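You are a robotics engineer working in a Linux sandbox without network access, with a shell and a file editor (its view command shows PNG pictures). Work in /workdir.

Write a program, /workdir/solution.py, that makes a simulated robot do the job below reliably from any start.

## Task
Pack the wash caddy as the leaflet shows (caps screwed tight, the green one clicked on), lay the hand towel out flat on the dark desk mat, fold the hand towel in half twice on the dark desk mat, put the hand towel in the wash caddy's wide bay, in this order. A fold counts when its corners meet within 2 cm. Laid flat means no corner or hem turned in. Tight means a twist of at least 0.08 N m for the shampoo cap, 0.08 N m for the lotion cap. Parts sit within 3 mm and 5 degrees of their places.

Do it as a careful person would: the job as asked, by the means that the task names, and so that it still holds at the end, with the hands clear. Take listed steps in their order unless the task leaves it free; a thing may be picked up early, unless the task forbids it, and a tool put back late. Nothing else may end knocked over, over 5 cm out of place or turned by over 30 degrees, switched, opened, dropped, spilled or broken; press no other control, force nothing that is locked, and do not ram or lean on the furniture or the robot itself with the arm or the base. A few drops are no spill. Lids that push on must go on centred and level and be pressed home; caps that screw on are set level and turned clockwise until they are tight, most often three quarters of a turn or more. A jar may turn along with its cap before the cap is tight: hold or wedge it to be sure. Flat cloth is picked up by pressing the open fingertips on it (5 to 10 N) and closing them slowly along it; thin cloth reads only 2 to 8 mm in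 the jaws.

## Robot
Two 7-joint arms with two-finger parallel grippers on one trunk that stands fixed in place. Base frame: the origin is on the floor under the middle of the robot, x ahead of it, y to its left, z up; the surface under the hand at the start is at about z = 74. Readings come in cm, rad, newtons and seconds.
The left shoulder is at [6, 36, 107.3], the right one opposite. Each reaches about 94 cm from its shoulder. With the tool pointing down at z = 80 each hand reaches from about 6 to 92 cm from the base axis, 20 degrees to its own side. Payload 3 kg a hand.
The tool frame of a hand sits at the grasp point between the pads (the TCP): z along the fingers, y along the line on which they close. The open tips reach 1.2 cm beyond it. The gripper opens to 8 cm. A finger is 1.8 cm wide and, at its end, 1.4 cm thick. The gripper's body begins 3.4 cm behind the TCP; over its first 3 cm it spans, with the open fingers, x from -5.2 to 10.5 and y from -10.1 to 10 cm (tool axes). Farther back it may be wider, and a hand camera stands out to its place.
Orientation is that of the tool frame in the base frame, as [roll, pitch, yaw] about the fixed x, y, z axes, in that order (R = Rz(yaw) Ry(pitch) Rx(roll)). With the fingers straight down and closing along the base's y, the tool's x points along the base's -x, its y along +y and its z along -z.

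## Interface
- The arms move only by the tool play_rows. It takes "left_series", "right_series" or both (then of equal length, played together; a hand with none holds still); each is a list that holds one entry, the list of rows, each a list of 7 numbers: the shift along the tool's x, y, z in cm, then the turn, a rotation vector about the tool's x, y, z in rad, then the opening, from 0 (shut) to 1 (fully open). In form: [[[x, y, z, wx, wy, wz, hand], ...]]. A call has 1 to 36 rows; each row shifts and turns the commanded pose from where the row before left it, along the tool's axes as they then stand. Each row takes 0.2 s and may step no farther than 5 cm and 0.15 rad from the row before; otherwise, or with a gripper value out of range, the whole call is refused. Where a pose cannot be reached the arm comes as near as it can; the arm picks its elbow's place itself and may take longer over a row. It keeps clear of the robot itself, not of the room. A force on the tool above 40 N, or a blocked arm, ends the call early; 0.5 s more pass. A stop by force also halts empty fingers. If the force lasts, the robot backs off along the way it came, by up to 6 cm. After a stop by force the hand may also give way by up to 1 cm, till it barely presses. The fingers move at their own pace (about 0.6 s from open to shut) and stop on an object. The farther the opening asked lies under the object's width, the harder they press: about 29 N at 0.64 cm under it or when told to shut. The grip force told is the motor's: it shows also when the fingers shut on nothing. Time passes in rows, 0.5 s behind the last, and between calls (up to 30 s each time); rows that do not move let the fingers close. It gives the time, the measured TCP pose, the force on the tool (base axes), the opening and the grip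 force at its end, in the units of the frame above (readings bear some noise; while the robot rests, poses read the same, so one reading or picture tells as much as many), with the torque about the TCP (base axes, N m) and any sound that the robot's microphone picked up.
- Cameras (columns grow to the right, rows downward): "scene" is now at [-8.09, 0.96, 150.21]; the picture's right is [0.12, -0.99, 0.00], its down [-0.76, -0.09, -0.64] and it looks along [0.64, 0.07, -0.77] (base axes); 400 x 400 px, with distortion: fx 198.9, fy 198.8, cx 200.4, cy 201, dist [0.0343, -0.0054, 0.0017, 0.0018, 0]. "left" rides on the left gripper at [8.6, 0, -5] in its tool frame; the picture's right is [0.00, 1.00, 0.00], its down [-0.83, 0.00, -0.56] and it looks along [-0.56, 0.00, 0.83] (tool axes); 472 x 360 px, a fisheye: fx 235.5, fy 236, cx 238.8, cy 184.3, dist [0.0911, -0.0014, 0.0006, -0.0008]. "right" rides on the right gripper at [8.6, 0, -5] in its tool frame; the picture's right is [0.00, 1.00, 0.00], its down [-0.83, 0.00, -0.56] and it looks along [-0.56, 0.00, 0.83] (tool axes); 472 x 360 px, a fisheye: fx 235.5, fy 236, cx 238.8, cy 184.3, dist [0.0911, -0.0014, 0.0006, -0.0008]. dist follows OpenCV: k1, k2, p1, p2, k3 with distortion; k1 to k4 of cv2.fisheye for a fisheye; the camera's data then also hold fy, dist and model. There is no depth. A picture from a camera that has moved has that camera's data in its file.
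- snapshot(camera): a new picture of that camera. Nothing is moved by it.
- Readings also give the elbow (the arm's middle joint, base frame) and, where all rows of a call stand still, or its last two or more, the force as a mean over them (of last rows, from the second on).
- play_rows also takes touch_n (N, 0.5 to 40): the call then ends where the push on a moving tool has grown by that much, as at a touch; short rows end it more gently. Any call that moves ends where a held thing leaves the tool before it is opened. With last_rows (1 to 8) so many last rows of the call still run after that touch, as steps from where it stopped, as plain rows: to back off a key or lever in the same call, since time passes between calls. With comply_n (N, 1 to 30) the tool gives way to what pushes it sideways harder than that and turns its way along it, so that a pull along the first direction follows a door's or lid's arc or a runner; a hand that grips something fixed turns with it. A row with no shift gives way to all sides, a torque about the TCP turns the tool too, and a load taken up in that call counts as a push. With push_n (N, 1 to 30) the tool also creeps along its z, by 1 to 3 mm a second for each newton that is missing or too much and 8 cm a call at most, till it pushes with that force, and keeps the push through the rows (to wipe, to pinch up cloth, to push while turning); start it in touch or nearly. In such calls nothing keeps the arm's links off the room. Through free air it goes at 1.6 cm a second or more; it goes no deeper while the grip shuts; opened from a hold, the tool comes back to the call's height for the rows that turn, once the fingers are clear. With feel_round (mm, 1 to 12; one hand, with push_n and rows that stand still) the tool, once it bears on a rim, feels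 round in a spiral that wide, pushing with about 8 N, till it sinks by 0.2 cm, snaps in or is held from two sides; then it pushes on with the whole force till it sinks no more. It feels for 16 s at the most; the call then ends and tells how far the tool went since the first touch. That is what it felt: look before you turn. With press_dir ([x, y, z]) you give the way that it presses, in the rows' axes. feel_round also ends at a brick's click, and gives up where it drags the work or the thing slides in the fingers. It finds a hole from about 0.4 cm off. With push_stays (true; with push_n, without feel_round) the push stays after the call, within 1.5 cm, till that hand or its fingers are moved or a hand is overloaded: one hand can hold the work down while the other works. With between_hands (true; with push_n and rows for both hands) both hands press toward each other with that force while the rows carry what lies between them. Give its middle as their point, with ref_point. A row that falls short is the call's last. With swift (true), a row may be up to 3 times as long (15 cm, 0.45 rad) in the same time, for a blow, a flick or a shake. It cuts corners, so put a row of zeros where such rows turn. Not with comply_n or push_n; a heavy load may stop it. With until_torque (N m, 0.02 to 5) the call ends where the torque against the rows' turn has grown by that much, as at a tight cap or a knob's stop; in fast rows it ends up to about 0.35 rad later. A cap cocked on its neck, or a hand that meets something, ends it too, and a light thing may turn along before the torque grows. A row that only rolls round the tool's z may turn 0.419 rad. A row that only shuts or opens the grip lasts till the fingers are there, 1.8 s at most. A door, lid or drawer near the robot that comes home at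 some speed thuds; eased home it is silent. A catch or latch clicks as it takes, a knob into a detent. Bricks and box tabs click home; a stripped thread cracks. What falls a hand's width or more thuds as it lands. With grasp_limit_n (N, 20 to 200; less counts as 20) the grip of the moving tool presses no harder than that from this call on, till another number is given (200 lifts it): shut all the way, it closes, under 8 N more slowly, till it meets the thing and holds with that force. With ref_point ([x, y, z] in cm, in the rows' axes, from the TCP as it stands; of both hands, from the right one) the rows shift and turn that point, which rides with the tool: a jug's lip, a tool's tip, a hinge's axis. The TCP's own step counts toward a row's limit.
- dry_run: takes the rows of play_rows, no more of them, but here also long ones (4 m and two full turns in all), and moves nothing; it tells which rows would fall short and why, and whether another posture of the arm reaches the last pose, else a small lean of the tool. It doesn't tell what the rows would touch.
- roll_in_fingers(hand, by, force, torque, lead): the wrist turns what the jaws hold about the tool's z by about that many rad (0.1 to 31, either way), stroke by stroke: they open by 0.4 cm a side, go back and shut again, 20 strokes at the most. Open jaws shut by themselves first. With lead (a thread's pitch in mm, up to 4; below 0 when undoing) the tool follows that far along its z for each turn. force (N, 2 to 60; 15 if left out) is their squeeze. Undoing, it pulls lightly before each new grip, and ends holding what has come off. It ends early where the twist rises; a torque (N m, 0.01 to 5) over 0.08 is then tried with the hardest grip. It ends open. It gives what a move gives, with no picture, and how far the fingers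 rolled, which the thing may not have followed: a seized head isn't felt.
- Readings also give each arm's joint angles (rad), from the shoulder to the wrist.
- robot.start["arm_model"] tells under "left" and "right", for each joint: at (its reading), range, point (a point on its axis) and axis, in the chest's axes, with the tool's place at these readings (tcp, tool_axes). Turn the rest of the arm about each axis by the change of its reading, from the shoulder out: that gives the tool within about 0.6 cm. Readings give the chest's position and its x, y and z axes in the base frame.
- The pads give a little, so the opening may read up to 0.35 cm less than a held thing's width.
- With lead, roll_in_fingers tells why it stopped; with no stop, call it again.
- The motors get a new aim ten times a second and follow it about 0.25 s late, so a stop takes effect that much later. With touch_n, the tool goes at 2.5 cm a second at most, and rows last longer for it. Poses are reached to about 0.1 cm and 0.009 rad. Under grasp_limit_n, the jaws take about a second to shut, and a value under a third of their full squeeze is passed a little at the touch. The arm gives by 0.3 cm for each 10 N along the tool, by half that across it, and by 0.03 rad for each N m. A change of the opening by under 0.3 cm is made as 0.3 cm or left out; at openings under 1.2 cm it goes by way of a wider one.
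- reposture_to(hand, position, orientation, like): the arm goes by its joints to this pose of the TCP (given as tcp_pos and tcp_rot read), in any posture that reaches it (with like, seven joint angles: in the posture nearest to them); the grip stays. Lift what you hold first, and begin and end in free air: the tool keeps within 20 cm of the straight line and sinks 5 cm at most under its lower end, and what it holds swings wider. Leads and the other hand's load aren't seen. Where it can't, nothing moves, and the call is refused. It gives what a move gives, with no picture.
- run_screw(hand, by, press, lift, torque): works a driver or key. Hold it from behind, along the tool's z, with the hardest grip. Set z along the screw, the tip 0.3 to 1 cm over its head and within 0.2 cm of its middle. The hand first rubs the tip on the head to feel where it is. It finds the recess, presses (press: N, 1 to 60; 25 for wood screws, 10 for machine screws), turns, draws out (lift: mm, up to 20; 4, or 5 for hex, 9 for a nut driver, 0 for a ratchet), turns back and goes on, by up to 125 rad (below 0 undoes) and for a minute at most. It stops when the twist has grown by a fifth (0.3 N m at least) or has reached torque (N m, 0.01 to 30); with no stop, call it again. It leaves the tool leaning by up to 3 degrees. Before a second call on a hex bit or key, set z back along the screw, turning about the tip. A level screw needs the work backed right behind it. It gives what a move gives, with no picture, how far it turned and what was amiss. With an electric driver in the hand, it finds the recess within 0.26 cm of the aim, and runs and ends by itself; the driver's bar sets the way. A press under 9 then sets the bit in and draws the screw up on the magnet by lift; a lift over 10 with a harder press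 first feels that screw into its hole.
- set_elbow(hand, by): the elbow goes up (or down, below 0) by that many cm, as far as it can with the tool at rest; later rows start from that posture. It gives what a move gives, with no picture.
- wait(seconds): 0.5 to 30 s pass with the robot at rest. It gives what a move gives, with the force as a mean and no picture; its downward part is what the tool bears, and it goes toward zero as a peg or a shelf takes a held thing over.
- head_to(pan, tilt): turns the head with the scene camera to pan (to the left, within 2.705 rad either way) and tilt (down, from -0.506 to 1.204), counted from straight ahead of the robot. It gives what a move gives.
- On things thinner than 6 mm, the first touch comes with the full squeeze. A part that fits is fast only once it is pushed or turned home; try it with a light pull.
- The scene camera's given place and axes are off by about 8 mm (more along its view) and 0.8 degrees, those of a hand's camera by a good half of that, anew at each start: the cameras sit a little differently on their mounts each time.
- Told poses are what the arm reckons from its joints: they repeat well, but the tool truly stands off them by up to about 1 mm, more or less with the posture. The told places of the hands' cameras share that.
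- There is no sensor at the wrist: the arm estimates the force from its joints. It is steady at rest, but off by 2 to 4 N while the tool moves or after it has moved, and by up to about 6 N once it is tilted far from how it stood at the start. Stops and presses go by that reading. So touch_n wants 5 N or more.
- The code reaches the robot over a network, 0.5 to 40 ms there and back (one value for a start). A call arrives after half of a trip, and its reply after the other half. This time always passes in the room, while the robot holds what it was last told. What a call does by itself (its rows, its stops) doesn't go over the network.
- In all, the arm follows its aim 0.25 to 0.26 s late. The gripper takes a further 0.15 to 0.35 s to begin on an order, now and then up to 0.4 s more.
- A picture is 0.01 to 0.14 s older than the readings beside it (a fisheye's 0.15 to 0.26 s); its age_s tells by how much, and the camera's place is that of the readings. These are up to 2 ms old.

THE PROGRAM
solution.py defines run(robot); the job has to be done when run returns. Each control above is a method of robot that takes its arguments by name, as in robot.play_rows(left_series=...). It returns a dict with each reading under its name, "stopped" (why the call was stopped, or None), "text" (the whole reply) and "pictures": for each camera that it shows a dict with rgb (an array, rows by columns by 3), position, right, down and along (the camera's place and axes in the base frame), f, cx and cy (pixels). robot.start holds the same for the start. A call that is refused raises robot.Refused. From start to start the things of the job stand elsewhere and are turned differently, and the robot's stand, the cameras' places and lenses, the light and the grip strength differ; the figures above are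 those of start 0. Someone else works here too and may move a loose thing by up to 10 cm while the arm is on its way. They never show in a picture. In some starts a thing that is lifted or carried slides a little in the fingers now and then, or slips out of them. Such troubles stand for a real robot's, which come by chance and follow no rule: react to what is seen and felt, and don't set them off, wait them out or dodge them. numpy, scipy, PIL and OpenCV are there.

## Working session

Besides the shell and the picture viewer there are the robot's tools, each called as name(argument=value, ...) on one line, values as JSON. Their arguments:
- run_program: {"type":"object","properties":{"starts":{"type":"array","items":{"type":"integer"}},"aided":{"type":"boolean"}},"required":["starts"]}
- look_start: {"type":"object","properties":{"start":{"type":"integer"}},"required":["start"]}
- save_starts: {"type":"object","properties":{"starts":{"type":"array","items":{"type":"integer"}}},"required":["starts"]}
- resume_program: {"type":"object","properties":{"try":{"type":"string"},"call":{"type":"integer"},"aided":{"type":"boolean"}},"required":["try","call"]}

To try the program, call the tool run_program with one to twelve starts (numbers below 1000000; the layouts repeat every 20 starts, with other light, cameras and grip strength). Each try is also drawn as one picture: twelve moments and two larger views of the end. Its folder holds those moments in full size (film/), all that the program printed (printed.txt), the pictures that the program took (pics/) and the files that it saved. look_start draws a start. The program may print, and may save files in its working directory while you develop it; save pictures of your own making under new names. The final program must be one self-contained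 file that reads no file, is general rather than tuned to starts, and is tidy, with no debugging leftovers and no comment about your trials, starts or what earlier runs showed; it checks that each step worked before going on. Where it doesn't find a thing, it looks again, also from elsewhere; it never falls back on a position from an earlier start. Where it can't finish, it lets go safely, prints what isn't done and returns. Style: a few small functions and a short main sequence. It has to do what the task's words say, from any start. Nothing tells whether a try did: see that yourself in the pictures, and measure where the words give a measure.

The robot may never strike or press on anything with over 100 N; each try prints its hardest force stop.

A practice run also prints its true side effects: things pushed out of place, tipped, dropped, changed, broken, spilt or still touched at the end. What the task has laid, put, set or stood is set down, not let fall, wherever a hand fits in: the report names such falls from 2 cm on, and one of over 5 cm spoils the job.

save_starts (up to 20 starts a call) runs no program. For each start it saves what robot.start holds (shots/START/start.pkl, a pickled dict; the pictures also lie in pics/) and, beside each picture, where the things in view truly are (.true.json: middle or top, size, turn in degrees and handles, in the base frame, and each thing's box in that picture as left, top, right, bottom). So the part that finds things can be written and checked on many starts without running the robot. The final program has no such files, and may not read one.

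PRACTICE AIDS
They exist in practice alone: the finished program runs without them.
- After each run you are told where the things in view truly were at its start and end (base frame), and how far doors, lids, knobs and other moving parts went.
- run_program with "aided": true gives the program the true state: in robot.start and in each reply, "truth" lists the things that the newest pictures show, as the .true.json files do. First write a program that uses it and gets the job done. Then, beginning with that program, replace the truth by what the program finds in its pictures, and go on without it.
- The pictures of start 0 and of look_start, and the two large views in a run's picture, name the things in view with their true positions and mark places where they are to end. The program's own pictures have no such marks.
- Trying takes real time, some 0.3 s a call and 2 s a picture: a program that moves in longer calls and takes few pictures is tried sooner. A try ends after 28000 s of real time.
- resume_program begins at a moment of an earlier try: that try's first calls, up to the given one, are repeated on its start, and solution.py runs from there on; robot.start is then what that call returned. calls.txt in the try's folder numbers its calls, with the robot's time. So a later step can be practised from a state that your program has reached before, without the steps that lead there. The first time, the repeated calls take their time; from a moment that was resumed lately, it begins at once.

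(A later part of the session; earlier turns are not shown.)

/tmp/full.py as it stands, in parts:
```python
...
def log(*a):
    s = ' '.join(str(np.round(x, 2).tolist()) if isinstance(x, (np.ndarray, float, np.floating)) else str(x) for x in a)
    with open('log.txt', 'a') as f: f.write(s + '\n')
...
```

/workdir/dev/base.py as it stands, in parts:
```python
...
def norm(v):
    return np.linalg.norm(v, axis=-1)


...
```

```bash
cd /workdir; cat dev/toweldo.py; cat dev/xi.py
```

```text
# ---------------------------------------------------------------- handling the towel

CLOTH_GRIP = TABLE + TIP + 0.13  # the TCP's height with the fingertips just off the mat
INSET = 1.6  # a hem is gripped this far from its corner
HEM_GRIPS = {1: (5.0, 3.5, 0.085, 0.13), 2: (6.0, 4.3, 0.13, 0.2)}  # layers: opening, bite, leans
FOLDED_SIZES = {1: (14.5, 43.0), 2: (14.6, 21.3)}  # folds: the outline's width and length
BAY_SIZE = (15.0, 21.2)  # the packet's outline as it lies in the bay
TRIES = {"hem": 4, "diagonal": 1, "faint hem": 1, "hang": 2}  # how often a way of spreading is tried before the towel is hung anew

Desk = namedtuple("Desk", "near left caddy")  # the mat's near and left edges, and the middle of the caddy's left rim
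Grip = namedtuple("Grip", "hand start end opening force", defaults=[7])  # start, end: the poses before and after the fingers close


def is_clear(desk, p):
    """Whether the hand's body keeps off the caddy and off what stands behind that."""
    body = p[:3] + np.array([(10.5, 3, -3.4), (10.5, -3, -3.4), (3.2, 10, -3.4), (3.2, -10, -3.4), (-3.2, 10, -3.4),
                             (-3.2, -10, -3.4), (-5.2, 0, -3.4), (0, 5, 1), (0, -5, 1)]) @ tool_axes(p).T
    x, y = (body[:, :2] - desk.caddy).T
    return not np.any(((y < 0.8) & (body[:, 2] < CADDY_RIM + 0.8)) | ((y < 10.5) & (x > 15 + 0.36 * (body[:, 2] - TABLE))))


def first_grip(desk, hand, yaw, opening, start, end):
    """The grip that closes across yaw, turned round or pitched as far as reach and room need; or None."""
    arm = start[:2] - hand.shoulder[:2]
    best = 0.2 * np.sign(toward(yaw) @ left_of(arm)) * (norm(arm) < 50)  # close in, an upright hand would straighten the wrist
    for pitch, half_turns in product(sorted(np.arange(-0.35, 0.36, 0.05), key=lambda a: abs(a - best)), (0, -1, 1)):
        poses = [p + pose((0, 0), 0, yaw + np.pi * half_turns, pitch * toward(yaw)) for p in (start, end)]
        if all(hand.reaches(p) and is_clear(desk, p) for p in poses):
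            return Grip(hand, *poses, opening)


def hem_grip(desk, hand, point, outward, yaw, layers=1):
    """One finger holds the cloth down while the other, on the mat, scoops the hem up against it."""
    opening, bite, lean, last_lean = HEM_GRIPS[layers]
    return first_grip(desk, hand, yaw, opening, pose(point + outward * (opening / 2 - bite), CLOTH_GRIP, 0, lean * outward),
                      pose(point - outward * bite, CLOTH_GRIP, 0, last_lean * outward))


def tip_grip(desk, hand, tip):
    """Takes a clean corner by one of its hems, any other tip by a ridge that runs out into it."""
    inward = heading(tip.inward)
    if tip.square:
        grips = [hem_grip(desk, hand, tip.point + INSET * toward(inward + by), -toward(inward - by), inward + by) for by in (np.pi / 4, -np.pi / 4)]
        return min(filter(None, grips), key=lambda grip: norm(grip.start[4:]), default=None)
    p = pose(tip.point + 2.2 * tip.inward, CLOTH_GRIP)
    return next(filter(None, (first_grip(desk, hand, inward + by, 4.0, p, p) for by in (0, 0.3, -0.3, 0.6, -0.6))), None)


def park(hand, desk):
    """Takes the hand out of the other's way: the right one beyond the caddy, the left one to the mat's end."""
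    here = hand.pose
    x = max(desk.caddy[0] - 3, 42)
    y = desk.left - 10 if hand.name == "left" else desk.caddy[1] - 44
    if norm(here[:2] - (x, y)) > 12 or here[2] < TABLE + 20:
        hand.go(hand.eased(shifted(here, z=5)), hand.eased(pose((x, here[1]), TABLE + 24, here[3])), hand.eased(pose((x, y), TABLE + 26)))


def approach(grip, desk):
    hand, goal = grip.hand, grip.start
    y = min(goal[1], desk.caddy[1] + 12) if hand.name == "right" else goal[1]  # low down, the right hand keeps under the left elbow
    over = pose((min(goal[0], max(desk.caddy[0], 45)), y), TABLE + 18, goal[3])
    hand.go(hand.eased(over), hand.eased(shifted(goal, z=9)), hand.eased(shifted(goal, z=5)), opening=grip.opening)


def close_on_cloth(hand, start, end, opening, force):
    """Presses the open fingertips on the cloth and closes them slowly along it."""
    lowest = shifted(start, z=0.9 * norm(start[4:]) * np.all(start == end) - 0.5 * np.any(start != end))
    astride = hand.touch(lowest, 5) < lowest[2] + 0.12 and np.all(start == end)  # both fingers are beside a narrow tip
    push = {} if astride else {"push_n": force, "press_dir": (-tool_axes(start)[2]).tolist()}
    hand.go(rest=2 + int(max(hand.pose[2] - CLOTH_GRIP, 0) / 0.35), **push)
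    start, end = hand.pose, hand.pose + end - start
    for _ in range(3):
        shares = np.minimum(np.arange(opening - hand.gap + 0.5, opening + 1.75, 0.5) / opening, 1)
        with suppress(Trouble):
            return hand.go(*(start + share * (end - start) for share in shares), opening=opening * (1 - shares), **push)
        log('SNAG')
    raise Trouble("the fingertips catch on the mat")


def pinch(desk, grips, least=0.1, most=8.0):
    """Takes hold of the cloth, which must then read between least and most in the jaws."""
    for grip in grips[::-1]:
        approach(grip, desk)
    for grip in grips:
        close_on_cloth(*grip)
    hands = [grip.hand for grip in grips]
    hands[0].rig.go({hand: [hand.eased(shifted(hand.pose, z=1.5))] for hand in hands}, step=0.75, rest=1)
    log('PINCH', [hand.gap for hand in hands])
    if not all(least < hand.gap < most for hand in hands):
        raise Trouble("the pinch got too little or too much cloth")


def let_go(rig, opening=5.0, leave=(0.0, 0.0)):
    """Opens the shut hands and lifts them off the towel."""
    hands = [hand for hand in (rig.left, rig.right) if hand.opening == 0]
    rig.go({hand: [hand.pose] for hand in hands}, opening=opening, rest=2)
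    rig.go({hand: [hand.eased(shifted(hand.pose, leave, 5))] for hand in hands}, step=2.0)


def set_down(rig, desk):
    """After a mishap: lays what the hands still hold of the towel on the mat and frees them."""
    hands = [hand for hand in (rig.left, rig.right) if hand.holds and hand.pose[2] > TABLE + 5]
    with suppress(Trouble):
        if len(hands) == 1 and hands[0].pose[1] < desk.caddy[1] + 10:
            hands[0].go(*route(hands[0], pose((desk.near + 22, desk.caddy[1] + 25), TABLE + 24, hands[0].pose[3]), 0)[:2])
        if hands:
            rig.go({hand: [hand.eased(pose(hand.pose[:2] + [3, 0], TABLE + 5, hand.pose[3]))] for hand in hands}, step=2.0)
    for hand in (rig.left, rig.right):
        if hand.pose[2] < TABLE + 2:
            hand.go(shifted(hand.pose, z=1))
        hand.withdraw(TABLE + 8)


def carry(rig, ways, **options):
    rig.go({hand: [hand.eased(p) for p in way] for hand, way in ways.items()}, **options)
    if not all(hand.holds for hand in ways):
        raise Trouble("the towel slipped out of the fingers")


def look_down(hand, middle, find):
    """A view from above the middle, or else from beside it, and what find makes of that."""
    for offset in ((0, 0), (-5, -12), (5, 8)):
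        view = hand.look(*route(hand, pose(middle + offset, TABLE + 32, 0.0, (0.38, 0.0)), 0)[1:], opening=8)
        with suppress(Trouble):
            return view, find(view)
    raise Trouble("cannot see the towel on the mat")


def find_desk(rig, kit):
    """Finds the mat's edges from several sides, which also tells the errors of the left hand's camera."""
    hand = rig.left
    middle = find_with_head(rig, towel_middle)
    *views, corner = look_down(hand, middle + [0, 9], partial(rough_mat_corner, middle=middle))
    for x, y, yaw in ((22, -14, 1.3), (20, -16, -0.1), (18, -22, -1.5), (15, -17, -2.7), (14, -44, -2.7)):
        views.append(hand.look(hand.eased(pose(corner + [x, y], TABLE + 17, yaw, 0.2 * toward(yaw)))))
    return Desk(*fit_mat(views, corner), placed([0, 24.25, 0], kit["caddy"])[:2])


def see_towel(rig, desk, height=TABLE + 0.3):
    """The towel from above, with the hands clear of it."""
    hand = rig.left
    try:
        park(rig.right, desk)
    except Trouble:
        park(hand, desk)
        park(rig.right, desk)
    low, high = np.array([desk.near - 4, desk.caddy[1] - 20]), np.array([desk.near + 50, desk.left + 4])
    _, towel = look_down(hand, np.array([desk.near + 25, desk.left - 28]), partial(Towel, low=low, high=high, height=height))
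    hand.unwind()
    rig.right.unwind()
    spy_towel(rig, _, towel, desk)
    return towel


def work_line(rig, desk):
    """Where the flat towel's near right corner is to lie, and the way its near hem runs, so that both hands get at it."""
    for skew in np.arange(0, 0.25, 0.01):
        corner, along = np.array([desk.near + 3.5, desk.caddy[1] + 13 + 20 * skew]), toward(np.pi / 2 - skew)
        if norm(corner + (LONG - INSET) * along - rig.left.shoulder[:2]) > 31:
            break
    return corner, along


def hang_and_drag(rig, desk, grip, inward):
    """Lifts the towel by one tip, from which the cloth lies inward, and draws it out into a strip."""
    hand = grip.hand
    first, last = np.array([desk.near + 34, desk.left - 9]), np.array([desk.near + 10, desk.caddy[1] + 14])
    pinch(desk, [grip])
    yaw = grip.end[3] + wrap(heading(first - last) - heading(inward))
    yaw = min(yaw + np.array([-2, 0, 2]) * np.pi, key=lambda a: abs(a - np.mean(hand.yaws(last))))
    way = [pose(first + share * (last - first), TABLE + z, yaw) for share, z in ((0, 53), (0, 48), (0.57, 22), (0.87, 8), (1, 2))]
    carry(rig, {hand: [shifted(hand.pose, z=14), *way]})
    let_go(rig, 4.0)


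def unfold(rig, desk, towel):
    """Lifts a badly folded towel off the mat or out of the bay by its top layer, so that it falls open."""
    spot = towel.middle - desk.caddy
    spot = np.clip(spot, (-1.5, -11), (1.5, -8)) if spot[1] < 0 else (spot[0], max(spot[1], 3))  # clear of the caddy's rim
    p = rig.left.eased(pose(desk.caddy + spot, CLOTH_GRIP, -np.pi / 2))
    hang_and_drag(rig, desk, Grip(rig.left, p, p, 3.0), toward(-np.pi / 2))


def stretch_and_lay(rig, desk, grips, span, depth, start, along, feel=True):
    """Lifts the towel by two corners, pulls it taut to about span and draws it out depth cm away from the robot.

    Its trailing side is to lie on the line that runs from start, below the right hand, along.
    """
    pinch(desk, grips)
    right, left = rig.right, rig.left
    across = left.pose[:2] - right.pose[:2]
    yaws = {hand: hand.pose[3] + wrap(heading(along) - heading(across)) for hand in (right, left)}

    def both(width, *stations):
        return {hand: [pose(start + (span + side * width) / 2 * along - x * left_of(along), TABLE + z, yaws[hand]) for x, z in stations]
                for hand, side in ((right, -1), (left, 1))}

    top = (-2.5, depth + 3.5)
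    carry(rig, {hand: [shifted(hand.pose, z=10)] for hand in (right, left)})
    carry(rig, both(min(norm(across), span) - 2, top), rest=2)
    if feel:
        carry(rig, both(span + 2, top), step=0.5, touch_n=6)
    width = norm(left.pose[:3] - right.pose[:3]) - 0.4 if feel else span + 1.7
    log('TAUT', width)
    carry(rig, both(width, (-2.5, depth - 0.5), (0.38 * depth, 0.68 * depth), (0.8 * depth, 7), (depth, 2.3)), step=3)
    let_go(rig)


def long_hems(towel):
    """The pairs of tips, right one first, between which a long hem may lie, with the share of it that shows."""
    for pair in combinations(towel.tips, 2):
        a, b = sorted(pair, key=lambda tip: tip.point[1])
        if 34 < norm(a.point - b.point) < LONG + 3 and (a.square or b.square):
            yield a, b, towel.edge_between(a.point, b.point)


def hem_grips(rig, desk, towel, a, b):
    """The grips of the right and the left hand at the ends of a hem."""
    along = unit(b.point - a.point)
    outward = left_of(along) * np.sign(left_of(along) @ (a.point - towel.middle))
    return [hem_grip(desk, hand, tip.point + INSET * way, outward, heading(way)) if tip.square else tip_grip(desk, hand, tip)
            for hand, tip, way in ((rig.right, a, along), (rig.left, b, -along))]


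def hem_moves(rig, desk, towel, name, least, spread):
    """Lays a towel of at least that spread anew by a long hem of which at least that share shows; clean and near ones first."""
    corner, along = work_line(rig, desk)
    hems = [(min(shows, 0.75) + a.square * b.square / 10 - (a.point + b.point)[0] / 2000, a, b)
            for a, b, shows in long_hems(towel) if shows > least and towel.spread > spread]
    for _, a, b in sorted(hems, key=lambda hem: -hem[0]):
        grips = hem_grips(rig, desk, towel, a, b)
        if all(grips):
            yield name, partial(stretch_and_lay, rig, desk, grips, LONG - 2 * INSET, SHORT - 2, corner + INSET * along, along,
                                not (a.square and b.square and norm(a.point - b.point) > LONG - 1.5))


def diagonal_moves(rig, desk, towel):
    """Stretches a strip by its ends, which lays two flaps open."""
    start = np.array([desk.near + 3, desk.caddy[1] + 12.5])
    along = unit(np.array([max(start[0] + 2, 36), start[1] + 45]) - start)
    for pair in sorted(combinations(towel.tips, 2), key=lambda pair: -norm(pair[0].point - pair[1].point)):
        a, b = sorted(pair, key=lambda tip: tip.point[1])
        grips = [tip_grip(desk, rig.right, a), tip_grip(desk, rig.left, b)]
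        if norm(a.point - b.point) > LONG + 2 and b.point[1] - a.point[1] > 25 and all(grips):
            yield "diagonal", partial(stretch_and_lay, rig, desk, grips, 45.0, 21.0, start, along)


def hanging_moves(rig, desk, towel, stale):
    """Hangs the towel by a tip that stands far out, though not by one just let go at the stale places."""
    def promise(tip):
        return norm(tip.point - towel.middle) + tip.square - 30 * any(norm(tip.point - place) < 7 for place in stale)

    middle = Tip(towel.middle, toward(1.0), np.pi, False)
    for tip in [*sorted(towel.tips, key=promise, reverse=True), middle]:
        if grip := tip_grip(desk, rig.left, tip):
            yield "hang", partial(hang_and_drag, rig, desk, grip, tip.inward)


def quad(towel):
    """The four corners: near right, far right, far left, near left."""
    box = cv2.boxPoints(cv2.minAreaRect(np.float32(towel.outline)))
    box = box[np.argsort([heading(p - towel.middle) for p in box])]
    tips = np.array([tip.point for tip in towel.tips]).reshape(-1, 2)
    return np.array([tips[norm(tips - p).argmin()] if np.any(norm(tips - p) < 3) else p for p in box])


def is_flat(towel):
    corners = quad(towel)
    sides = norm(np.roll(corners, -1, axis=0) - corners)
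    log('FLAT?', sides, towel.spread, [t.square for t in towel.tips], towel.creases(0.7))
    return (len(towel.tips) == 4 and all(tip.square for tip in towel.tips) and towel.spread > 0.96
            and np.all(np.abs(sides - [SHORT, LONG, SHORT, LONG]) < 1.2) and towel.creases(0.7) < 3)


def fold_grips(rig, desk, towel):
    """The grips for the first fold, if the towel lies flat and where the hands can fold it."""
    if not is_flat(towel):
        return None
    corners = quad(towel)
    a, b = (Tip(point, None, np.pi / 2, True) for point in corners[[0, 3]])
    grips = hem_grips(rig, desk, towel, a, b)
    corner, along = work_line(rig, desk)
    return all(grips) and norm(corners[[0, 3]] - [corner, corner + LONG * along]).max() < 7 and grips


def spreading_move(rig, desk, towel, past, stale):
    """The most promising way to spread the towel further, after the past ones: its name and the move."""
    moves = [*hem_moves(rig, desk, towel, "hem", 0.75, 0.5), *diagonal_moves(rig, desk, towel),
             *hem_moves(rig, desk, towel, "faint hem", 0.42, 0.33), *hanging_moves(rig, desk, towel, stale)]
    if not moves:
        raise Trouble("the towel is out of reach")
    log('MOVES', [m[0] for m in moves])
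    return min(moves, key=lambda move: (past.count(move[0]) >= TRIES[move[0]], past == ["hang"] and move[0] != "diagonal"))


def fold_lengthwise(rig, desk, towel):
    """Both hands lay the near hem on the far one."""
    corners = quad(towel)
    grips = fold_grips(rig, desk, towel)
    along = unit(corners[2] - corners[1])
    away = -left_of(along)
    pinch(desk, grips, 0.35, 0.65)
    spy_cloth('G1', rig.right, rig.left)
    span = norm(rig.left.pose[:2] - rig.right.pose[:2])
    ways = {}
    for grip, side in zip(grips, (-1, 1)):
        first, last = grip.hand.pose[:2], corners[1:3].mean(axis=0) + (side * span / 2 - 0.65) * along - (3.45 + 0.5 * side) * away
        ways[grip.hand] = [pose(first + share * (last - first), TABLE + z, grip.end[3], (grip.end[4:] @ along) * along)
                           for share, z in ((0.3, 9.5), (0.55, 10.5), (0.8, 7.5), (1, 3.0))]
    carry(rig, ways, step=1.5, rest=2)
    spy_cloth('REL1', rig.right, rig.left)
    let_go(rig)


def end_point(towel, corners, end, depth):
    """The point of the strip's right (0) or left (3) end that lies depth from its closed side."""
    inward = unit(corners[3 - end] - corners[end])
    across = left_of(unit(corners[0] - corners[3]))
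    x, y = (towel.outline - corners[end]) @ across, (towel.outline - corners[end]) @ inward
    depth += np.median(x[(np.abs(x) < 4) & (np.abs(y - 4) < 2)])
    return corners[end] + depth * across + np.median(y[(np.abs(x - depth) < 1.5) & (y < 8)]) * inward


def fold_crosswise(rig, desk, towel):
    """The left hand lays the left end on the right one."""
    corners = quad(towel)
    start, goal = (end_point(towel, corners, end, 7.0) for end in (3, 0))
    way = unit(goal - start)
    log('ENDS', start, goal, corners)
    grip = hem_grip(desk, rig.left, start, -way, heading(left_of(way)), 2)
    if not grip:
        raise Trouble("the towel's end is out of reach")
    pinch(desk, [grip], 0.5, 0.95)
    spy_cloth('G2', rig.left)
    first, last = rig.left.pose[:2], goal - 3.0 * way + 0.55 * left_of(way)
    carry(rig, {rig.left: [pose(first + share * (last - first), TABLE + z, grip.end[3], lean * way) for share, z, lean in
                           ((0.35, 13.5, 0.6), (0.6, 14.5, 1.0), (0.87, 10.5, 1.0), (1, 5.0, 0.55))]}, step=1.5, rest=2)
    spy_cloth('REL2', rig.left)
    let_go(rig, 7.0, 2 * way)


def is_folded(towel, folds):
    """Whether the towel has the size that so many neat folds give it, with no hem or ridge across it."""
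    log('FOLDED?', towel.size(), towel.spread, towel.creases(2.2))
    return np.all(np.abs(towel.size() - FOLDED_SIZES[folds]) < 1.25) and towel.creases(2.2) < 4


def spread_ridge(hand, way):
    """Lowers the pinched ridge, strokes it flat that way with the opening finger and lifts the hand off."""
    hand.touch(shifted(hand.pose, z=TABLE + 2 - hand.pose[2]), 8)
    hand.press(8, 6)
    spy_cloth('REL3', hand)
    widths, here = np.linspace(hand.gap, 8, 12), hand.pose
    hand.go(*(shifted(here, (width - widths[0]) / 2 * way) for width in widths), opening=widths, rest=2,
            push_n=8, press_dir=(-tool_axes(here)[2]).tolist())
    hand.go(hand.eased(shifted(hand.pose, -way, 6)), step=2)


def lay_in_bay(rig, desk, caddy, towel):
    """The left hand pinches up a ridge near the packet's closed end and draws the packet in over the bay's rim."""
    hand, corners = rig.left, quad(towel)
    closed, other = corners[2:].mean(axis=0), corners[:2].mean(axis=0)
    way, along = unit(closed - other), toward(caddy[3])
    heel = closed - 10.5 * way - 2.6 * left_of(way)
    pinch(desk, [Grip(hand, *(pose(heel + by * way, CLOTH_GRIP, heading(way) - np.pi / 2) for by in (4.0, 0.5)), 8.0, 20)])
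    spy_cloth('G3', hand)
    if hand.gap < 1.65:
        spread_ridge(hand, way)
        raise Trouble("the pinch missed the lowest layer")
    here, spot = hand.pose, placed([BAY[0] + 0.5, BAY[1] - 2, 0], caddy)[:2]
    last = hand.eased(pose(spot + 3 * along, TABLE + 3.5, heading(along) - np.pi / 2))
    rise = [pose(here[:2] - back * way, TABLE + z, here[3]) for back, z in ((2, 8.5), (6, 15.5), (7, 26))]
    over, *descent = (pose(spot - back * along, TABLE + z, last[3], lean * along if lean else last[4:]) for back, z, lean in
                      ((18.5, 26, 0.25), (18.5, 14, 0.25), (12, 11, 0.12), (6, 9, 0), (0, 6.5, 0)))
    carry(rig, {hand: rise}, step=2)
    carry(rig, {hand: [over]}, step=2.5, rest=2)
    spy_cloth('H3', hand)
    carry(rig, {hand: descent}, step=1.3)
    with suppress(Trouble):  # the look that follows tells how the packet lies
        spread_ridge(hand, along)


def put_in_bay(rig, desk, kit, towel):
    """Lays the packet in the bay and tells whether it lies neatly there."""
    hand, caddy = rig.left, survey(rig.right, kit)["caddy"]
    park(rig.right, desk)
    lay_in_bay(rig, desk, caddy, towel)
    bay = placed([*BAY, 0], caddy)[:2]
    view = hand.look(*route(hand, pose(bay, TABLE + 22, -1.2, 0.3 * toward(-1.2)), 0), opening=8)
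    towel = Towel(view, bay - 18, bay + 18, TABLE + 2)
    spy_towel(rig, view, towel, desk)
    bay_looks(hand, bay)
    open_end = (towel.places - towel.middle) @ toward(caddy[3]) < -2.5  # farther on, the pinch may leave a harmless wave
    log('BAY?', towel.size(), towel.creases(2.2), towel.creases(2.2, open_end))
    return (norm(towel.middle - bay) < 4 and np.all(np.abs(towel.size() - BAY_SIZE) < 1.35)
            and towel.creases(2.2, open_end) < 2 and towel.creases(2.2) < 12)


def stow_towel(rig, kit):
    """Looks at the towel and makes the move that its state calls for, until it lies folded in the bay."""
    desk = find_desk(rig, kit)
    log('DESK', desk, rig.left.mount.round(3).tolist())
    past, stale, folds, smooth = [], [], 0, False
    for _ in range(48):
        towel = see_towel(rig, desk, TABLE + 0.3 + 0.45 * folds)
        if towel.middle[1] < desk.caddy[1] + 3 or (folds and not is_folded(towel, folds)):
            name, move = "hang", partial(unfold, rig, desk, towel)
        elif folds == 2:
            name, move = "bay", partial(put_in_bay, rig, desk, kit, towel)
        elif folds == 1:
            name, move = "fold", partial(fold_crosswise, rig, desk, towel)
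        elif smooth and fold_grips(rig, desk, towel):
            name, move = "fold", partial(fold_lengthwise, rig, desk, towel)
        else:
            name, move = spreading_move(rig, desk, towel, past, stale)
        log('MOVE', name)
        past = [*past, name] if name in ("hem", "diagonal", "faint hem") else [name]
        try:
            if move():
                return
            folds, smooth = folds + 1 if name == "fold" else 0, name == "hem" and towel.spread > 0.93
        except Trouble as trouble:
            print("trying again:", trouble); log('TROUBLE', trouble)
            set_down(rig, desk)
            smooth = False
        stale = [hand.pose[:2] for hand in (rig.left, rig.right)]
    raise Trouble("the towel is not folded neatly" if folds < 2 else "the towel is folded but not in the bay")
IRONS = {'a': (4.5, 0.5, 0, 8), 'b': (5.0, 1.5, -1, 8), 'c': (3.0, 1.5, -1, 12)}  # width, centre, way, push
def corners_now(hand):
    return hand.rig.robot.truth.get('hand towel', {}).get('own_corners')
def bay_look(rig, desk, bay, caddy, tag):
    hand = rig.left
    view = hand.look(*route(hand, pose(bay, TABLE + 22, -1.2, 0.3 * toward(-1.2)), 0), opening=8)
    towel = Towel(view, bay - 18, bay + 18, TABLE + 2)
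    log('BLOOK', tag, bay, towel.size(), towel.creases(2.2), corners_now(hand))
    return towel
def iron(hand, centre, along, name):
    width, at, way, push = IRONS[name]
    hand.go(*route(hand, shifted(centre, at * along, 5), 0)[1:], opening=width)
    hand.touch(shifted(hand.pose, z=TABLE + 2 - hand.pose[2]), 8)
    hand.press(push, 6)
    widths, here = np.linspace(hand.gap, 8, 10), hand.pose
    hand.go(*(shifted(here, (w - widths[0]) / 2 * way * along) for w in widths), opening=widths, rest=2,
            push_n=push, press_dir=(-tool_axes(here)[2]).tolist())
    hand.go(hand.eased(shifted(hand.pose, z=6)), step=2)
def relay(rig, desk, caddy, towel):
    hand, along = rig.left, toward(caddy[3]); way = along
    s = (towel.outline - towel.middle) @ along
    closed = towel.middle + np.percentile(s, 90) * along
    heel = closed - 10.5 * way - 2.6 * left_of(way)
    a, b = (hand.eased(pose(heel + by * way, CLOTH_GRIP + 0.6, heading(way) - np.pi / 2)) for by in (4.0, 0.5))
    b[3:] = a[3:]
    pinch(desk, [Grip(hand, a, b, 8.0, 20)])
    log('GAP', hand.gap)
    here, spot = hand.pose, placed([BAY[0] + 0.5, BAY[1] - 2, 0], caddy)[:2]
    last = hand.eased(pose(spot + 3 * along, TABLE + 3.5, heading(along) - np.pi / 2))
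    rise = [pose(here[:2] - back * way, TABLE + z, here[3]) for back, z in ((2, 8.5), (6, 15.5), (7, 26))]
    over, *descent = (pose(spot - back * along, TABLE + z, last[3], lean * along if lean else last[4:]) for back, z, lean in
                      ((18.5, 26, 0.25), (18.5, 14, 0.25), (12, 11, 0.12), (6, 9, 0), (0, 6.5, 0)))
    carry(rig, {hand: rise}, step=2)
    carry(rig, {hand: [over]}, step=2.5, rest=2)
    carry(rig, {hand: descent}, step=1.3)
    spread_ridge(hand, along)
def put_in_bay(rig, desk, kit, towel):
    hand, caddy = rig.left, kit["caddy"]; along = toward(caddy[3]); bay = placed([*BAY, 0], caddy)[:2]
    log('BLOOK', 'mat', bay, towel.size(), 0, corners_now(hand))
    lay_in_bay(rig, desk, caddy, towel)
    log('RESUME', rig.robot.n)
    try:
        for k in range(4):
            if k: relay(rig, desk, caddy, towel)
            centre = shifted(hand.pose, along, -6)
            bay_look(rig, desk, bay, caddy, 'laid')
            name = 'abc'[(_N[0] + k) % 3]
            iron(hand, centre, along, name)
            towel = bay_look(rig, desk, bay, caddy, name)
            if np.abs(towel.size() - BAY_SIZE).max() > 3: break
    except Trouble as t: log('TROUBLE', t)
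    return True
_N = [0]
def run(robot):
    rig = Rig(Spy(robot)); _N[0] = layout(robot)
    kit = survey(rig.right)
    try: stow_towel(rig, kit)
    except Trouble as t: log('GIVE UP', t)
```

```bash
cd /workdir; grep -h -E "BLOOK|GAP|TROUBLE" runs/049_start0/log.txt | cut -c1-400; cat > xb.py <<'EOF'
import sys,re,glob,ast,numpy as np
run=sys.argv[1]
def parse(l):
    l=l[l.index('BLOOK')+6:]
    tag=l.split()[0]
    nums=[float(x) for x in re.findall(r'-?\d+\.?\d*(?:e-?\d+)?',l[len(tag):])]
    return tag,nums
np.set_printoptions(precision=1,suppress=True,linewidth=200,formatter={'float':lambda x:f'{x:5.1f}'})
for d in sorted(glob.glob(f'runs/{run}_start*'),key=lambda s:int(s.split('start')[1])):
    print(d)
    for l in open(d+'/log.txt'):
        if 'BLOOK' in l:
            tag,n=parse(l)
            if len(n)<17: print(tag,n); continue
            bay=np.array(n[:2]); size=np.array(n[2:4]); cr=n[4]; c=np.array(n[-12:]).reshape(4,3)
            o=np.argsort(c[:,2]); 
            if tag=='mat': order=o; 
            c=c[order]
            M=max(np.linalg.norm(c[i,:2]-c[j,:2]) for i in range(4) for j in range(i))
            rel=c[1:,:2]-c[0,:2]
            if tag=='mat': al,la=rel[:,1],-rel[:,0]
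            else: al,la=rel[:,0],rel[:,1]
            print(f' {tag:5s} M {M:.2f} along',al,'lat',la,'z',c[:,2]-c[0,2],'size',size,'cr',round(cr,1),'C',c[0,:2]-bay if tag!='mat' else '')
        elif 'TROUBLE' in l or 'GAP' in l: print('   ',l.strip()[:100])
EOF
python3 xb.py 049
```

```text
BLOOK mat [53.44, -2.65] [14.99, 21.8] 0 [[69.1, 19.8, 75.4], [69.5, 21.0, 76.2], [68.5, 20.2, 74.3], [68.7, 20.0, 74.9]]
BLOOK laid [53.44, -2.65] [14.41, 20.78] 0.0 [[42.2, -9.6, 76.0], [43.6, -9.9, 76.8], [42.8, -9.8, 74.9], [42.8, -9.7, 75.5]]
BLOOK a [53.44, -2.65] [14.26, 20.96] 0.0 [[40.9, -9.1, 76.0], [42.2, -9.6, 76.8], [41.4, -9.4, 74.9], [41.4, -9.3, 75.5]]
GAP 1.87
BLOOK laid [53.44, -2.65] [14.28, 20.8] 0.0 [[42.7, -8.4, 75.9], [44.1, -8.6, 76.8], [43.5, -9.2, 74.9], [43.4, -8.8, 75.5]]
BLOOK b [53.44, -2.65] [14.38, 21.06] 0.0 [[40.7, -7.6, 75.9], [42.1, -8.0, 76.8], [41.5, -8.5, 74.9], [41.4, -8.1, 75.5]]
GAP 1.94
BLOOK laid [53.44, -2.65] [14.43, 21.21] 0.0 [[42.8, -8.1, 76.0], [44.1, -8.5, 76.8], [43.8, -9.3, 75.0], [43.7, -8.9, 75.5]]
BLOOK c [53.44, -2.65] [14.58, 21.03] 0.0 [[40.6, -6.7, 75.9], [41.7, -7.3, 76.8], [41.2, -8.0, 75.0], [41.2, -7.6, 75.5]]
GAP 1.9
BLOOK laid [53.44, -2.65] [14.49, 20.89] 0.0 [[42.2, -7.6, 75.9], [43.7, -8.2, 76.8], [43.1, -8.9, 75.0], [43.0, -8.5, 75.6]]
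BLOOK a [53.44, -2.65] [14.4, 21.04] 0.0 [[41.1, -6.7, 75.9], [42.6, -7.5, 76.8], [41.9, -8.2, 75.0], [41.8, -7.7, 75.6]]
runs/049_start0
 mat   M 1.28 along [ -0.2  -0.4   0.8] lat [ -0.2  -0.6  -1.0] z [  0.0   0.6   1.1   1.9] size [ 15.0  21.8] cr 0.0 C 
 laid  M 1.43 along [  0.0  -0.6   0.8] lat [  0.1   0.2  -0.1] z [  0.0   0.6   1.1   1.9] size [ 14.4  20.8] cr 0.0 C [-10.6  -7.2]
 a     M 1.39 along [  0.0  -0.5   0.8] lat [  0.1   0.3  -0.2] z [  0.0   0.6   1.1   1.9] size [ 14.3  21.0] cr 0.0 C [-12.0  -6.8]
    GAP 1.87
 laid  M 1.41 along [ -0.1  -0.8   0.6] lat [  0.4   0.8   0.6] z [  0.0   0.6   1.0   1.9] size [ 14.3  20.8] cr 0.0 C [ -9.9  -6.5]
 b     M 1.46 along [ -0.1  -0.8   0.6] lat [  0.4   0.9   0.5] z [  0.0   0.6   1.0   1.9] size [ 14.4  21.1] cr 0.0 C [-11.9  -5.8]
    GAP 1.94
 laid  M 1.56 along [ -0.1  -1.0   0.3] lat [  0.4   1.2   0.8] z [  0.0   0.5   1.0   1.8] size [ 14.4  21.2] cr 0.0 C [ -9.6  -6.7]
 c     M 1.43 along [  0.0  -0.6   0.5] lat [  0.4   1.3   0.7] z [  0.0   0.5   0.9   1.8] size [ 14.6  21.0] cr 0.0 C [-12.2  -5.3]
    GAP 1.9
 laid  M 1.62 along [ -0.1  -0.9   0.6] lat [  0.4   1.3   0.7] z [  0.0   0.6   0.9   1.8] size [ 14.5  20.9] cr 0.0 C [-10.3  -6.2]
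 a     M 1.70 along [ -0.1  -0.8   0.7] lat [  0.5   1.5   0.7] z [  0.0   0.6   0.9   1.8] size [ 14.4  21.0] cr 0.0 C [-11.5  -5.5]
runs/049_start1
 mat   M 1.00 along [ -0.2  -0.1   0.3] lat [  0.2  -0.8  -0.6] z [  0.0   0.6   0.8   1.5] size [ 15.2  21.9] cr 0.0 C 
 laid  M 1.00 along [  0.1  -0.3   0.7] lat [  0.4   0.7   0.6] z [  0.0   0.6   1.1   1.7] size [ 14.3  21.1] cr 0.0 C [-10.5  -7.8]
 b     M 0.78 along [  0.2  -0.1   0.6] lat [  0.4   0.7   0.5] z [  0.0   0.6   1.1   1.7] size [ 14.5  20.4] cr 0.0 C [-12.8  -7.2]
    GAP 1.82
 laid  M 2.30 along [ -0.2  -1.2  -0.1] lat [  1.0   1.9   2.3] z [  0.0   0.4   0.6   1.3] size [ 15.2  20.8] cr 0.0 C [ -8.7  -9.1]
 c     M 2.40 along [  0.0  -0.5   0.0] lat [  0.9   2.0   2.4] z [  0.0   0.4   0.7   1.4] size [ 15.2  19.5] cr 6.5 C [-12.4  -8.5]
    GAP 1.86
 laid  M 2.83 along [ -0.3  -1.2  -0.4] lat [  1.0   2.3   2.8] z [  0.0   0.3   0.7   1.3] size [ 15.5  21.2] cr 0.0 C [ -8.5  -8.9]
 a     M 2.80 along [ -0.2  -1.0  -0.1] lat [  1.0   2.3   2.8] z [  0.0   0.3   0.7   1.3] size [ 15.5  21.1] cr 0.0 C [-10.2  -8.4]
    GAP 1.79
 laid  M 3.06 along [ -0.2  -1.5  -0.6] lat [  1.1   2.6   3.0] z [  0.0   0.3   0.6   1.2] size [ 15.7  21.2] cr 0.2 C [ -8.5  -9.0]
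 b     M 3.01 along [  0.0  -1.1  -0.2] lat [  1.1   2.8   3.0] z [  0.0   0.3   0.7   1.3] size [ 15.6  20.6] cr 0.0 C [-11.7  -8.3]
runs/049_start2
 mat   M 0.72 along [ -0.5  -0.4  -0.1] lat [  0.1  -0.3  -0.5] z [  0.0   0.6   1.1   1.8] size [ 14.6  21.9] cr 0.0 C 
 laid  M 0.71 along [ -0.3  -0.5   0.0] lat [  0.5   0.5   0.5] z [  0.0   0.5   1.1   1.8] size [ 14.3  21.2] cr 0.0 C [-10.0  -7.6]
 c     M 0.58 along [ -0.3  -0.3  -0.3] lat [  0.5   0.5   0.5] z [  0.0   0.5   1.1   1.8] size [ 14.8  20.3] cr 0.8 C [-12.5  -7.0]
    GAP 1.79
 laid  M 0.78 along [ -0.2  -0.6   0.0] lat [  0.2   0.5   0.5] z [  0.0   0.5   1.0   1.7] size [ 14.3  20.7] cr 0.0 C [ -9.3  -8.2]
 a     M 0.81 along [ -0.3  -0.7  -0.1] lat [  0.2   0.4   0.4] z [  0.0   0.5   1.0   1.7] size [ 14.3  20.8] cr 0.0 C [ -9.3  -8.1]
    GAP 1.77
 laid  M 0.99 along [  0.0  -0.5  -0.7] lat [  0.1   0.4   0.7] z [  0.0   0.6   1.0   1.7] size [ 14.1  20.9] cr 0.0 C [ -9.6  -7.5]
 b     M 1.06 along [ -0.1  -0.5  -0.7] lat [  0.2   0.5   0.8] z [  0.0   0.6   1.0   1.7] size [ 14.0  20.8] cr 0.0 C [-12.1  -6.9]
    GAP 1.79
 laid  M 1.56 along [ -0.1  -0.7  -1.0] lat [  0.3   0.7   1.2] z [  0.0   0.6   1.0   1.8] size [ 14.2  21.1] cr 0.0 C [ -9.3  -7.8]
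 c     M 1.21 along [  0.0  -0.5  -0.5] lat [  0.3   0.6   1.1] z [  0.0   0.6   1.0   1.7] size [ 14.2  20.6] cr 0.0 C [-12.3  -7.0]
runs/049_start4
 mat   M 1.08 along [ -0.8  -0.4  -0.5] lat [  0.3  -0.7  -0.2] z [  0.0   0.6   0.9   2.4] size [ 14.5  22.0] cr 0.0 C 
 laid  M 1.30 along [ -0.7  -0.7  -1.2] lat [  0.5   0.1   0.5] z [  0.0   0.5   1.0   2.1] size [ 14.4  20.9] cr 0.2 C [ -8.7  -7.7]
 b     M 0.94 along [ -0.6  -0.7  -0.8] lat [  0.6   0.2   0.5] z [  0.0   0.5   1.0   2.1] size [ 14.4  20.6] cr 0.0 C [-11.7  -7.0]
    GAP 1.77
 laid  M 1.72 along [ -0.8  -1.1  -1.4] lat [  0.9   0.6   1.0] z [  0.0   0.5   1.0   2.1] size [ 14.3  20.5] cr 0.0 C [ -8.4  -8.4]
 c     M 1.25 along [ -0.6  -0.6  -0.6] lat [  1.0   0.7   1.1] z [  0.0   0.5   1.1   2.2] size [ 14.6  20.0] cr 2.0 C [-12.2  -7.7]
    GAP 1.77
 laid  M 2.02 along [ -0.7   0.0   0.1] lat [  1.9   1.3   2.0] z [  0.0   0.4   1.0   2.0] size [ 14.8  20.2] cr 0.0 C [ -9.8  -8.1]
 a     M 2.02 along [ -0.7   0.0   0.1] lat [  1.9   1.3   2.0] z [  0.0   0.4   1.0   1.9] size [ 14.8  20.3] cr 0.0 C [-10.5  -7.9]
    GAP 1.77
 laid  M 1.82 along [ -0.6   0.0  -0.3] lat [  1.6   1.0   1.8] z [  0.0   0.6   1.1   2.1] size [ 14.4  20.7] cr 0.0 C [ -8.8  -8.5]
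 b     M 1.82 along [ -0.5   0.0  -0.3] lat [  1.6   1.0   1.8] z [  0.0   0.6   1.1   2.1] size [ 14.4  20.6] cr 0.0 C [-10.2  -8.2]
runs/049_start8
 mat   M 1.00 along [ -0.4  -0.5  -0.1] lat [  0.2  -0.8  -0.6] z [  0.0   0.6   0.9   1.7] size [ 14.8  22.2] cr 0.0 C 
 laid  M 0.60 along [ -0.3  -0.6  -0.3] lat [  0.4   0.0   0.5] z [  0.0   0.5   1.0   1.8] size [ 14.3  21.5] cr 0.0 C [ -9.5  -7.8]
 c     M 0.50 along [ -0.3  -0.4  -0.3] lat [  0.4   0.1   0.4] z [  0.0   0.5   1.0   1.8] size [ 14.4  20.6] cr 0.2 C [-12.5  -7.3]
    GAP 1.8
 laid  M 1.58 along [ -0.3  -1.0  -0.9] lat [  0.5   0.6   1.3] z [  0.0   0.6   1.0   1.8] size [ 14.3  21.0] cr 0.0 C [ -9.0  -8.3]
 a     M 1.50 along [ -0.3  -0.9  -0.9] lat [  0.5   0.6   1.2] z [  0.0   0.6   1.0   1.8] size [ 14.4  21.0] cr 0.0 C [ -9.3  -8.3]
    GAP 1.84
 laid  M 1.06 along [  0.2  -0.5  -0.5] lat [  0.0   0.1   0.8] z [  0.0   0.6   1.0   1.8] size [ 14.2  20.9] cr 0.0 C [ -9.3  -8.0]
 b     M 1.08 along [  0.1  -0.5  -0.5] lat [  0.0   0.2   0.9] z [  0.0   0.6   1.0   1.8] size [ 14.2  20.8] cr 0.0 C [-11.7  -7.3]
    GAP 1.84
 laid  M 1.28 along [  0.0  -0.6  -0.8] lat [  0.2   0.2   1.0] z [  0.0   0.6   1.1   1.8] size [ 14.2  20.8] cr 0.0 C [ -8.8  -8.3]
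 c     M 1.30 along [  0.0  -0.6  -0.7] lat [  0.2   0.3   1.1] z [  0.0   0.6   1.1   1.8] size [ 14.3  20.9] cr 1.0 C [-12.2  -8.0]
runs/049_start12
 mat   M 0.72 along [ -0.2  -0.6   0.0] lat [ -0.3  -0.3  -0.7] z [  0.0   0.6   1.2   1.6] size [ 14.8  22.1] cr 0.0 C 
 laid  M 2.05 along [ -0.2  -0.5   1.0] lat [ -0.4  -0.1  -1.5] z [  0.0   0.6   1.2   1.2] size [ 15.2  21.2] cr 0.0 C [-10.5  -6.3]
 a     M 2.12 along [ -0.2  -0.5   1.0] lat [ -0.4  -0.1  -1.6] z [  0.0   0.6   1.2   1.2] size [ 15.2  21.2] cr 0.0 C [-11.9  -5.7]
    GAP 1.92
 laid  M 2.05 along [ -0.2  -0.7   0.8] lat [ -0.4   0.3  -1.1] z [  0.0   0.6   1.2   1.3] size [ 15.0  20.8] cr 2.3 C [ -9.9  -6.9]
 b     M 1.80 along [ -0.2  -0.3   0.7] lat [ -0.4   0.4  -1.1] z [  0.0   0.6   1.2   1.3] size [ 14.8  20.8] cr 0.9 C [-12.7  -5.9]
    GAP 1.81
 laid  M 2.06 along [ -0.2  -0.7   0.9] lat [ -0.3   0.4  -0.9] z [  0.0   0.6   1.2   1.4] size [ 14.8  20.8] cr 3.9 C [ -9.9  -7.1]
 c     M 1.20 along [ -0.1  -0.1   0.0] lat [ -0.3   0.5  -0.7] z [  0.0   0.6   1.1   2.4] size [ 15.4  20.4] cr 2.1 C [-12.9  -5.6]
    GAP 1.7
 laid  M 1.98 along [ -0.2  -0.7   0.8] lat [ -0.2   0.8  -0.5] z [  0.0   0.6   1.2   1.4] size [ 14.5  20.8] cr 2.7 C [-10.1  -7.4]
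 a     M 1.91 along [ -0.2  -0.6   0.7] lat [ -0.3   0.8  -0.6] z [  0.0   0.6   1.2   1.4] size [ 14.6  20.8] cr 1.1 C [-11.6  -6.7]
runs/049_start13
runs/049_start14
 mat   M 1.36 along [ -0.2  -0.5   0.4] lat [ -0.8  -1.1  -1.3] z [  0.0   0.5   1.1   1.6] size [ 15.0  21.9] cr 0.0 C 
 laid  M 1.12 along [ -0.2  -0.7   0.4] lat [  0.0   0.3   0.5] z [  0.0   0.6   1.0   1.7] size [ 14.5  21.1] cr 0.0 C [-10.3  -7.4]
 c     M 0.51 along [ -0.2  -0.3  -0.1] lat [  0.0   0.3   0.5] z [  0.0   0.5   1.1   1.7] size [ 15.8  18.8] cr 1.0 C [-12.4  -6.8]
    GAP 2.22
 laid  M 2.68 along [  2.3   1.4   2.4] lat [  0.3   1.1   1.2] z [  0.0   0.6   1.2   1.8] size [ 14.8  20.2] cr 7.6 C [-11.2  -7.7]
 a     M 2.60 along [  2.3   1.5   2.4] lat [  0.1   0.9   1.0] z [  0.0   0.6   1.2   1.8] size [ 14.7  20.4] cr 2.8 C [-12.6  -7.0]
    GAP 2.18
 laid  M 3.44 along [  3.4   1.8   3.1] lat [ -0.5   1.2   1.2] z [  0.0   0.5   1.2   1.7] size [ 15.4  21.4] cr 3.1 C [-10.9  -7.3]
 b     M 2.33 along [  2.2   0.9   2.0] lat [ -0.6   1.3   1.2] z [  0.0   0.6   1.3   1.8] size [ 15.4  20.3] cr 0.2 C [-12.7  -6.7]
    GAP 2.11
 laid  M 3.76 along [  3.6   2.1   3.1] lat [ -1.1   0.9   1.2] z [  0.0   0.6   1.2   1.8] size [ 15.7  21.3] cr 7.1 C [-11.3  -7.0]
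 c     M 2.21 along [  0.7   0.0   0.7] lat [ -1.0   1.1   1.2] z [  0.0   0.7   2.5   2.7] size [ 15.9  19.5] cr 2.6 C [-12.7  -6.3]
runs/049_start15
 mat   M 2.42 along [  0.4  -0.6   0.1] lat [ -0.6   1.6  -0.7] z [  0.0   0.3   0.8   1.5] size [ 14.9  21.6] cr 0.0 C 
 laid  M 2.13 along [  1.3  -0.1   0.7] lat [ -0.6   1.0  -0.7] z [  0.0   0.4   0.9   1.5] size [ 16.4  20.6] cr 2.0 C [-10.8  -6.3]
 a     M 2.02 along [  0.7  -0.4   0.1] lat [ -0.4   1.3  -0.5] z [  0.0   0.6   1.0   1.7] size [ 15.8  20.6] cr 3.8 C [-12.6  -5.7]
    GAP 2.37
 laid  M 1.36 along [  0.4  -0.4  -0.1] lat [  0.3   1.3   0.6] z [  0.0   1.0   1.0   1.9] size [ 17.1  18.7] cr 4.8 C [ -8.3  -7.2]
 b     M 1.32 along [  0.4  -0.2   0.0] lat [  0.3   1.3   0.7] z [  0.0   1.0   1.0   1.8] size [ 16.1  20.0] cr 4.6 C [-12.7  -6.4]
    GAP 2.56
 laid  M 1.10 along [  0.5  -0.2  -0.1] lat [  0.5   1.0   1.1] z [  0.0   1.1   1.0   1.8] size [ 17.1  19.2] cr 8.3 C [ -8.2  -7.0]
 c     M 1.00 along [  0.4  -0.1   0.0] lat [  0.5   1.0   1.0] z [  0.0   1.1   1.1   1.9] size [ 16.5  19.2] cr 0.7 C [-13.1  -5.7]
    GAP 2.59
 laid  M 3.00 along [  0.6   0.0   0.0] lat [  2.0   2.0   3.0] z [  0.0   1.0   0.5   1.9] size [ 16.3  19.1] cr 8.0 C [ -8.3  -7.1]
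 a     M 2.82 along [  0.7   0.0   0.3] lat [  1.9   2.0   2.8] z [  0.0   1.1   0.6   1.9] size [ 16.0  19.7] cr 3.2 C [-10.2  -6.5]
runs/049_start17
 mat   M 0.78 along [ -0.3  -0.5  -0.3] lat [ -0.0  -0.6  -0.3] z [  0.0   0.6   1.1   1.7] size [ 14.6  22.0] cr 0.0 C 
 laid  M 1.06 along [ -0.3  -0.7  -0.7] lat [  0.1   0.4   0.8] z [  0.0   0.5   1.0   1.6] size [ 14.2  21.3] cr 0.0 C [ -9.6  -7.4]
 c     M 1.06 along [ -0.3  -0.7  -0.7] lat [  0.2   0.4   0.8] z [  0.0   0.5   1.0   1.6] size [ 14.1  21.0] cr 0.0 C [-10.9  -7.1]
    GAP 1.83
 laid  M 1.84 along [ -0.1  -0.8  -1.3] lat [  0.1   0.5   1.3] z [  0.0   0.6   1.0   1.5] size [ 14.2  21.1] cr 0.0 C [ -9.4  -7.5]
 a     M 1.70 along [  0.0  -0.7  -1.2] lat [  0.0   0.4   1.2] z [  0.0   0.6   1.0   1.6] size [ 14.2  21.1] cr 0.0 C [ -9.6  -7.4]
    GAP 2.04
 laid  M 1.89 along [  0.1  -0.6  -1.0] lat [  0.3   0.9   1.6] z [  0.0   0.6   1.0   1.6] size [ 14.5  20.9] cr 0.0 C [ -9.4  -8.3]
 b     M 1.88 along [  0.1  -0.5  -0.8] lat [  0.3   1.0   1.7] z [  0.0   0.6   1.0   1.6] size [ 14.5  20.9] cr 0.2 C [-12.2  -7.8]
    GAP 1.89
 laid  M 2.66 along [ -0.2  -0.8  -0.9] lat [  0.7   1.4   2.5] z [  0.0   0.5   0.9   1.6] size [ 14.8  20.4] cr 0.0 C [ -9.2  -7.3]
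 c     M 2.64 along [ -0.2  -0.9  -1.1] lat [  0.6   1.3   2.4] z [  0.0   0.5   0.9   1.6] size [ 14.6  21.0] cr 0.1 C [-11.6  -7.7]
runs/049_start18
 mat   M 1.17 along [ -0.4   0.0   0.1] lat [  0.3  -0.8  -0.7] z [  0.0   0.6   0.7   1.8] size [ 14.9  22.0] cr 0.0 C 
 laid  M 0.71 along [ -0.3  -0.5  -0.7] lat [  0.3  -0.2   0.1] z [  0.0   0.5   1.0   1.7] size [ 14.3  21.4] cr 0.0 C [ -9.5  -6.9]
 a     M 0.73 along [ -0.4  -0.5  -0.7] lat [  0.3  -0.1   0.2] z [  0.0   0.5   1.0   1.7] size [ 14.3  21.1] cr 0.0 C [-10.3  -6.7]
    GAP 1.93
 laid  M 1.39 along [ -0.3  -0.9  -1.3] lat [  0.3   0.3   0.5] z [  0.0   0.5   1.0   1.7] size [ 14.3  21.2] cr 0.0 C [ -9.3  -7.7]
 b     M 1.08 along [ -0.3  -0.9  -0.9] lat [  0.4   0.4   0.6] z [  0.0   0.5   1.0   1.6] size [ 14.4  21.0] cr 0.3 C [-11.9  -7.2]
    GAP 2.02
 laid  M 1.72 along [ -0.2  -0.8  -1.4] lat [  0.2   0.5   1.0] z [  0.0   0.5   1.0   1.7] size [ 14.4  21.1] cr 0.0 C [ -9.5  -7.6]
 c     M 1.35 along [ -0.2  -0.9  -0.9] lat [  0.4   0.6   1.0] z [  0.0   0.5   0.9   1.7] size [ 14.3  20.9] cr 0.0 C [-11.9  -7.4]
    GAP 1.96
 laid  M 1.63 along [  0.0  -0.7  -1.2] lat [  0.2   0.4   1.1] z [  0.0   0.6   0.9   1.7] size [ 14.5  20.9] cr 0.0 C [ -9.7  -7.8]
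 a     M 1.63 along [  0.0  -0.7  -1.2] lat [  0.2   0.5   1.1] z [  0.0   0.6   0.9   1.7] size [ 14.3  21.2] cr 0.0 C [-10.7  -7.4]
runs/049_start19
 mat   M 1.02 along [ -0.2   0.0  -0.4] lat [  0.7  -0.3   0.1] z [  0.0   0.6   0.9   1.8] size [ 14.8  21.8] cr 0.0 C 
 laid  M 1.02 along [ -0.2  -0.6  -1.0] lat [  0.2   0.3   0.2] z [  0.0   0.6   1.1   1.7] size [ 15.7  20.0] cr 9.0 C [ -7.2  -9.2]
 b     M 1.17 along [ -0.3  -0.6  -1.0] lat [  0.4   0.6   0.6] z [  0.0   0.6   1.1   1.7] size [ 14.7  21.0] cr 2.6 C [-11.5  -8.8]
    GAP 1.72
 laid  M 0.98 along [ -0.2  -0.4  -0.9] lat [  0.5   0.6   0.4] z [  0.0   0.5   1.1   1.7] size [ 15.5  20.3] cr 9.6 C [ -7.6  -9.1]
 c     M 0.85 along [ -0.2  -0.3  -0.4] lat [  0.6   0.8   0.6] z [  0.0   0.5   1.1   1.6] size [ 14.5  21.1] cr 8.4 C [-12.3  -8.6]
    GAP 1.69
 laid  M 0.58 along [  0.1  -0.3  -0.2] lat [  0.1   0.5   0.1] z [  0.0   0.6   0.9   1.5] size [ 15.7  19.7] cr 11.5 C [ -7.0  -9.3]
 a     M 0.67 along [  0.1  -0.3  -0.2] lat [  0.1   0.6   0.1] z [  0.0   0.6   0.9   1.5] size [ 14.7  21.0] cr 2.4 C [ -9.0  -9.2]
    GAP 1.43
 laid  M 2.45 along [  1.6   1.8   2.4] lat [ -0.2  -0.1  -0.5] z [  0.0   0.6   1.2   1.6] size [ 15.3  20.2] cr 4.8 C [ -9.3  -8.7]
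 b     M 2.66 along [  1.6   1.9   2.5] lat [ -0.4  -0.3  -0.9] z [  0.0   0.6   1.2   1.6] size [ 15.0  20.6] cr 10.2 C [-12.5  -8.1]
```

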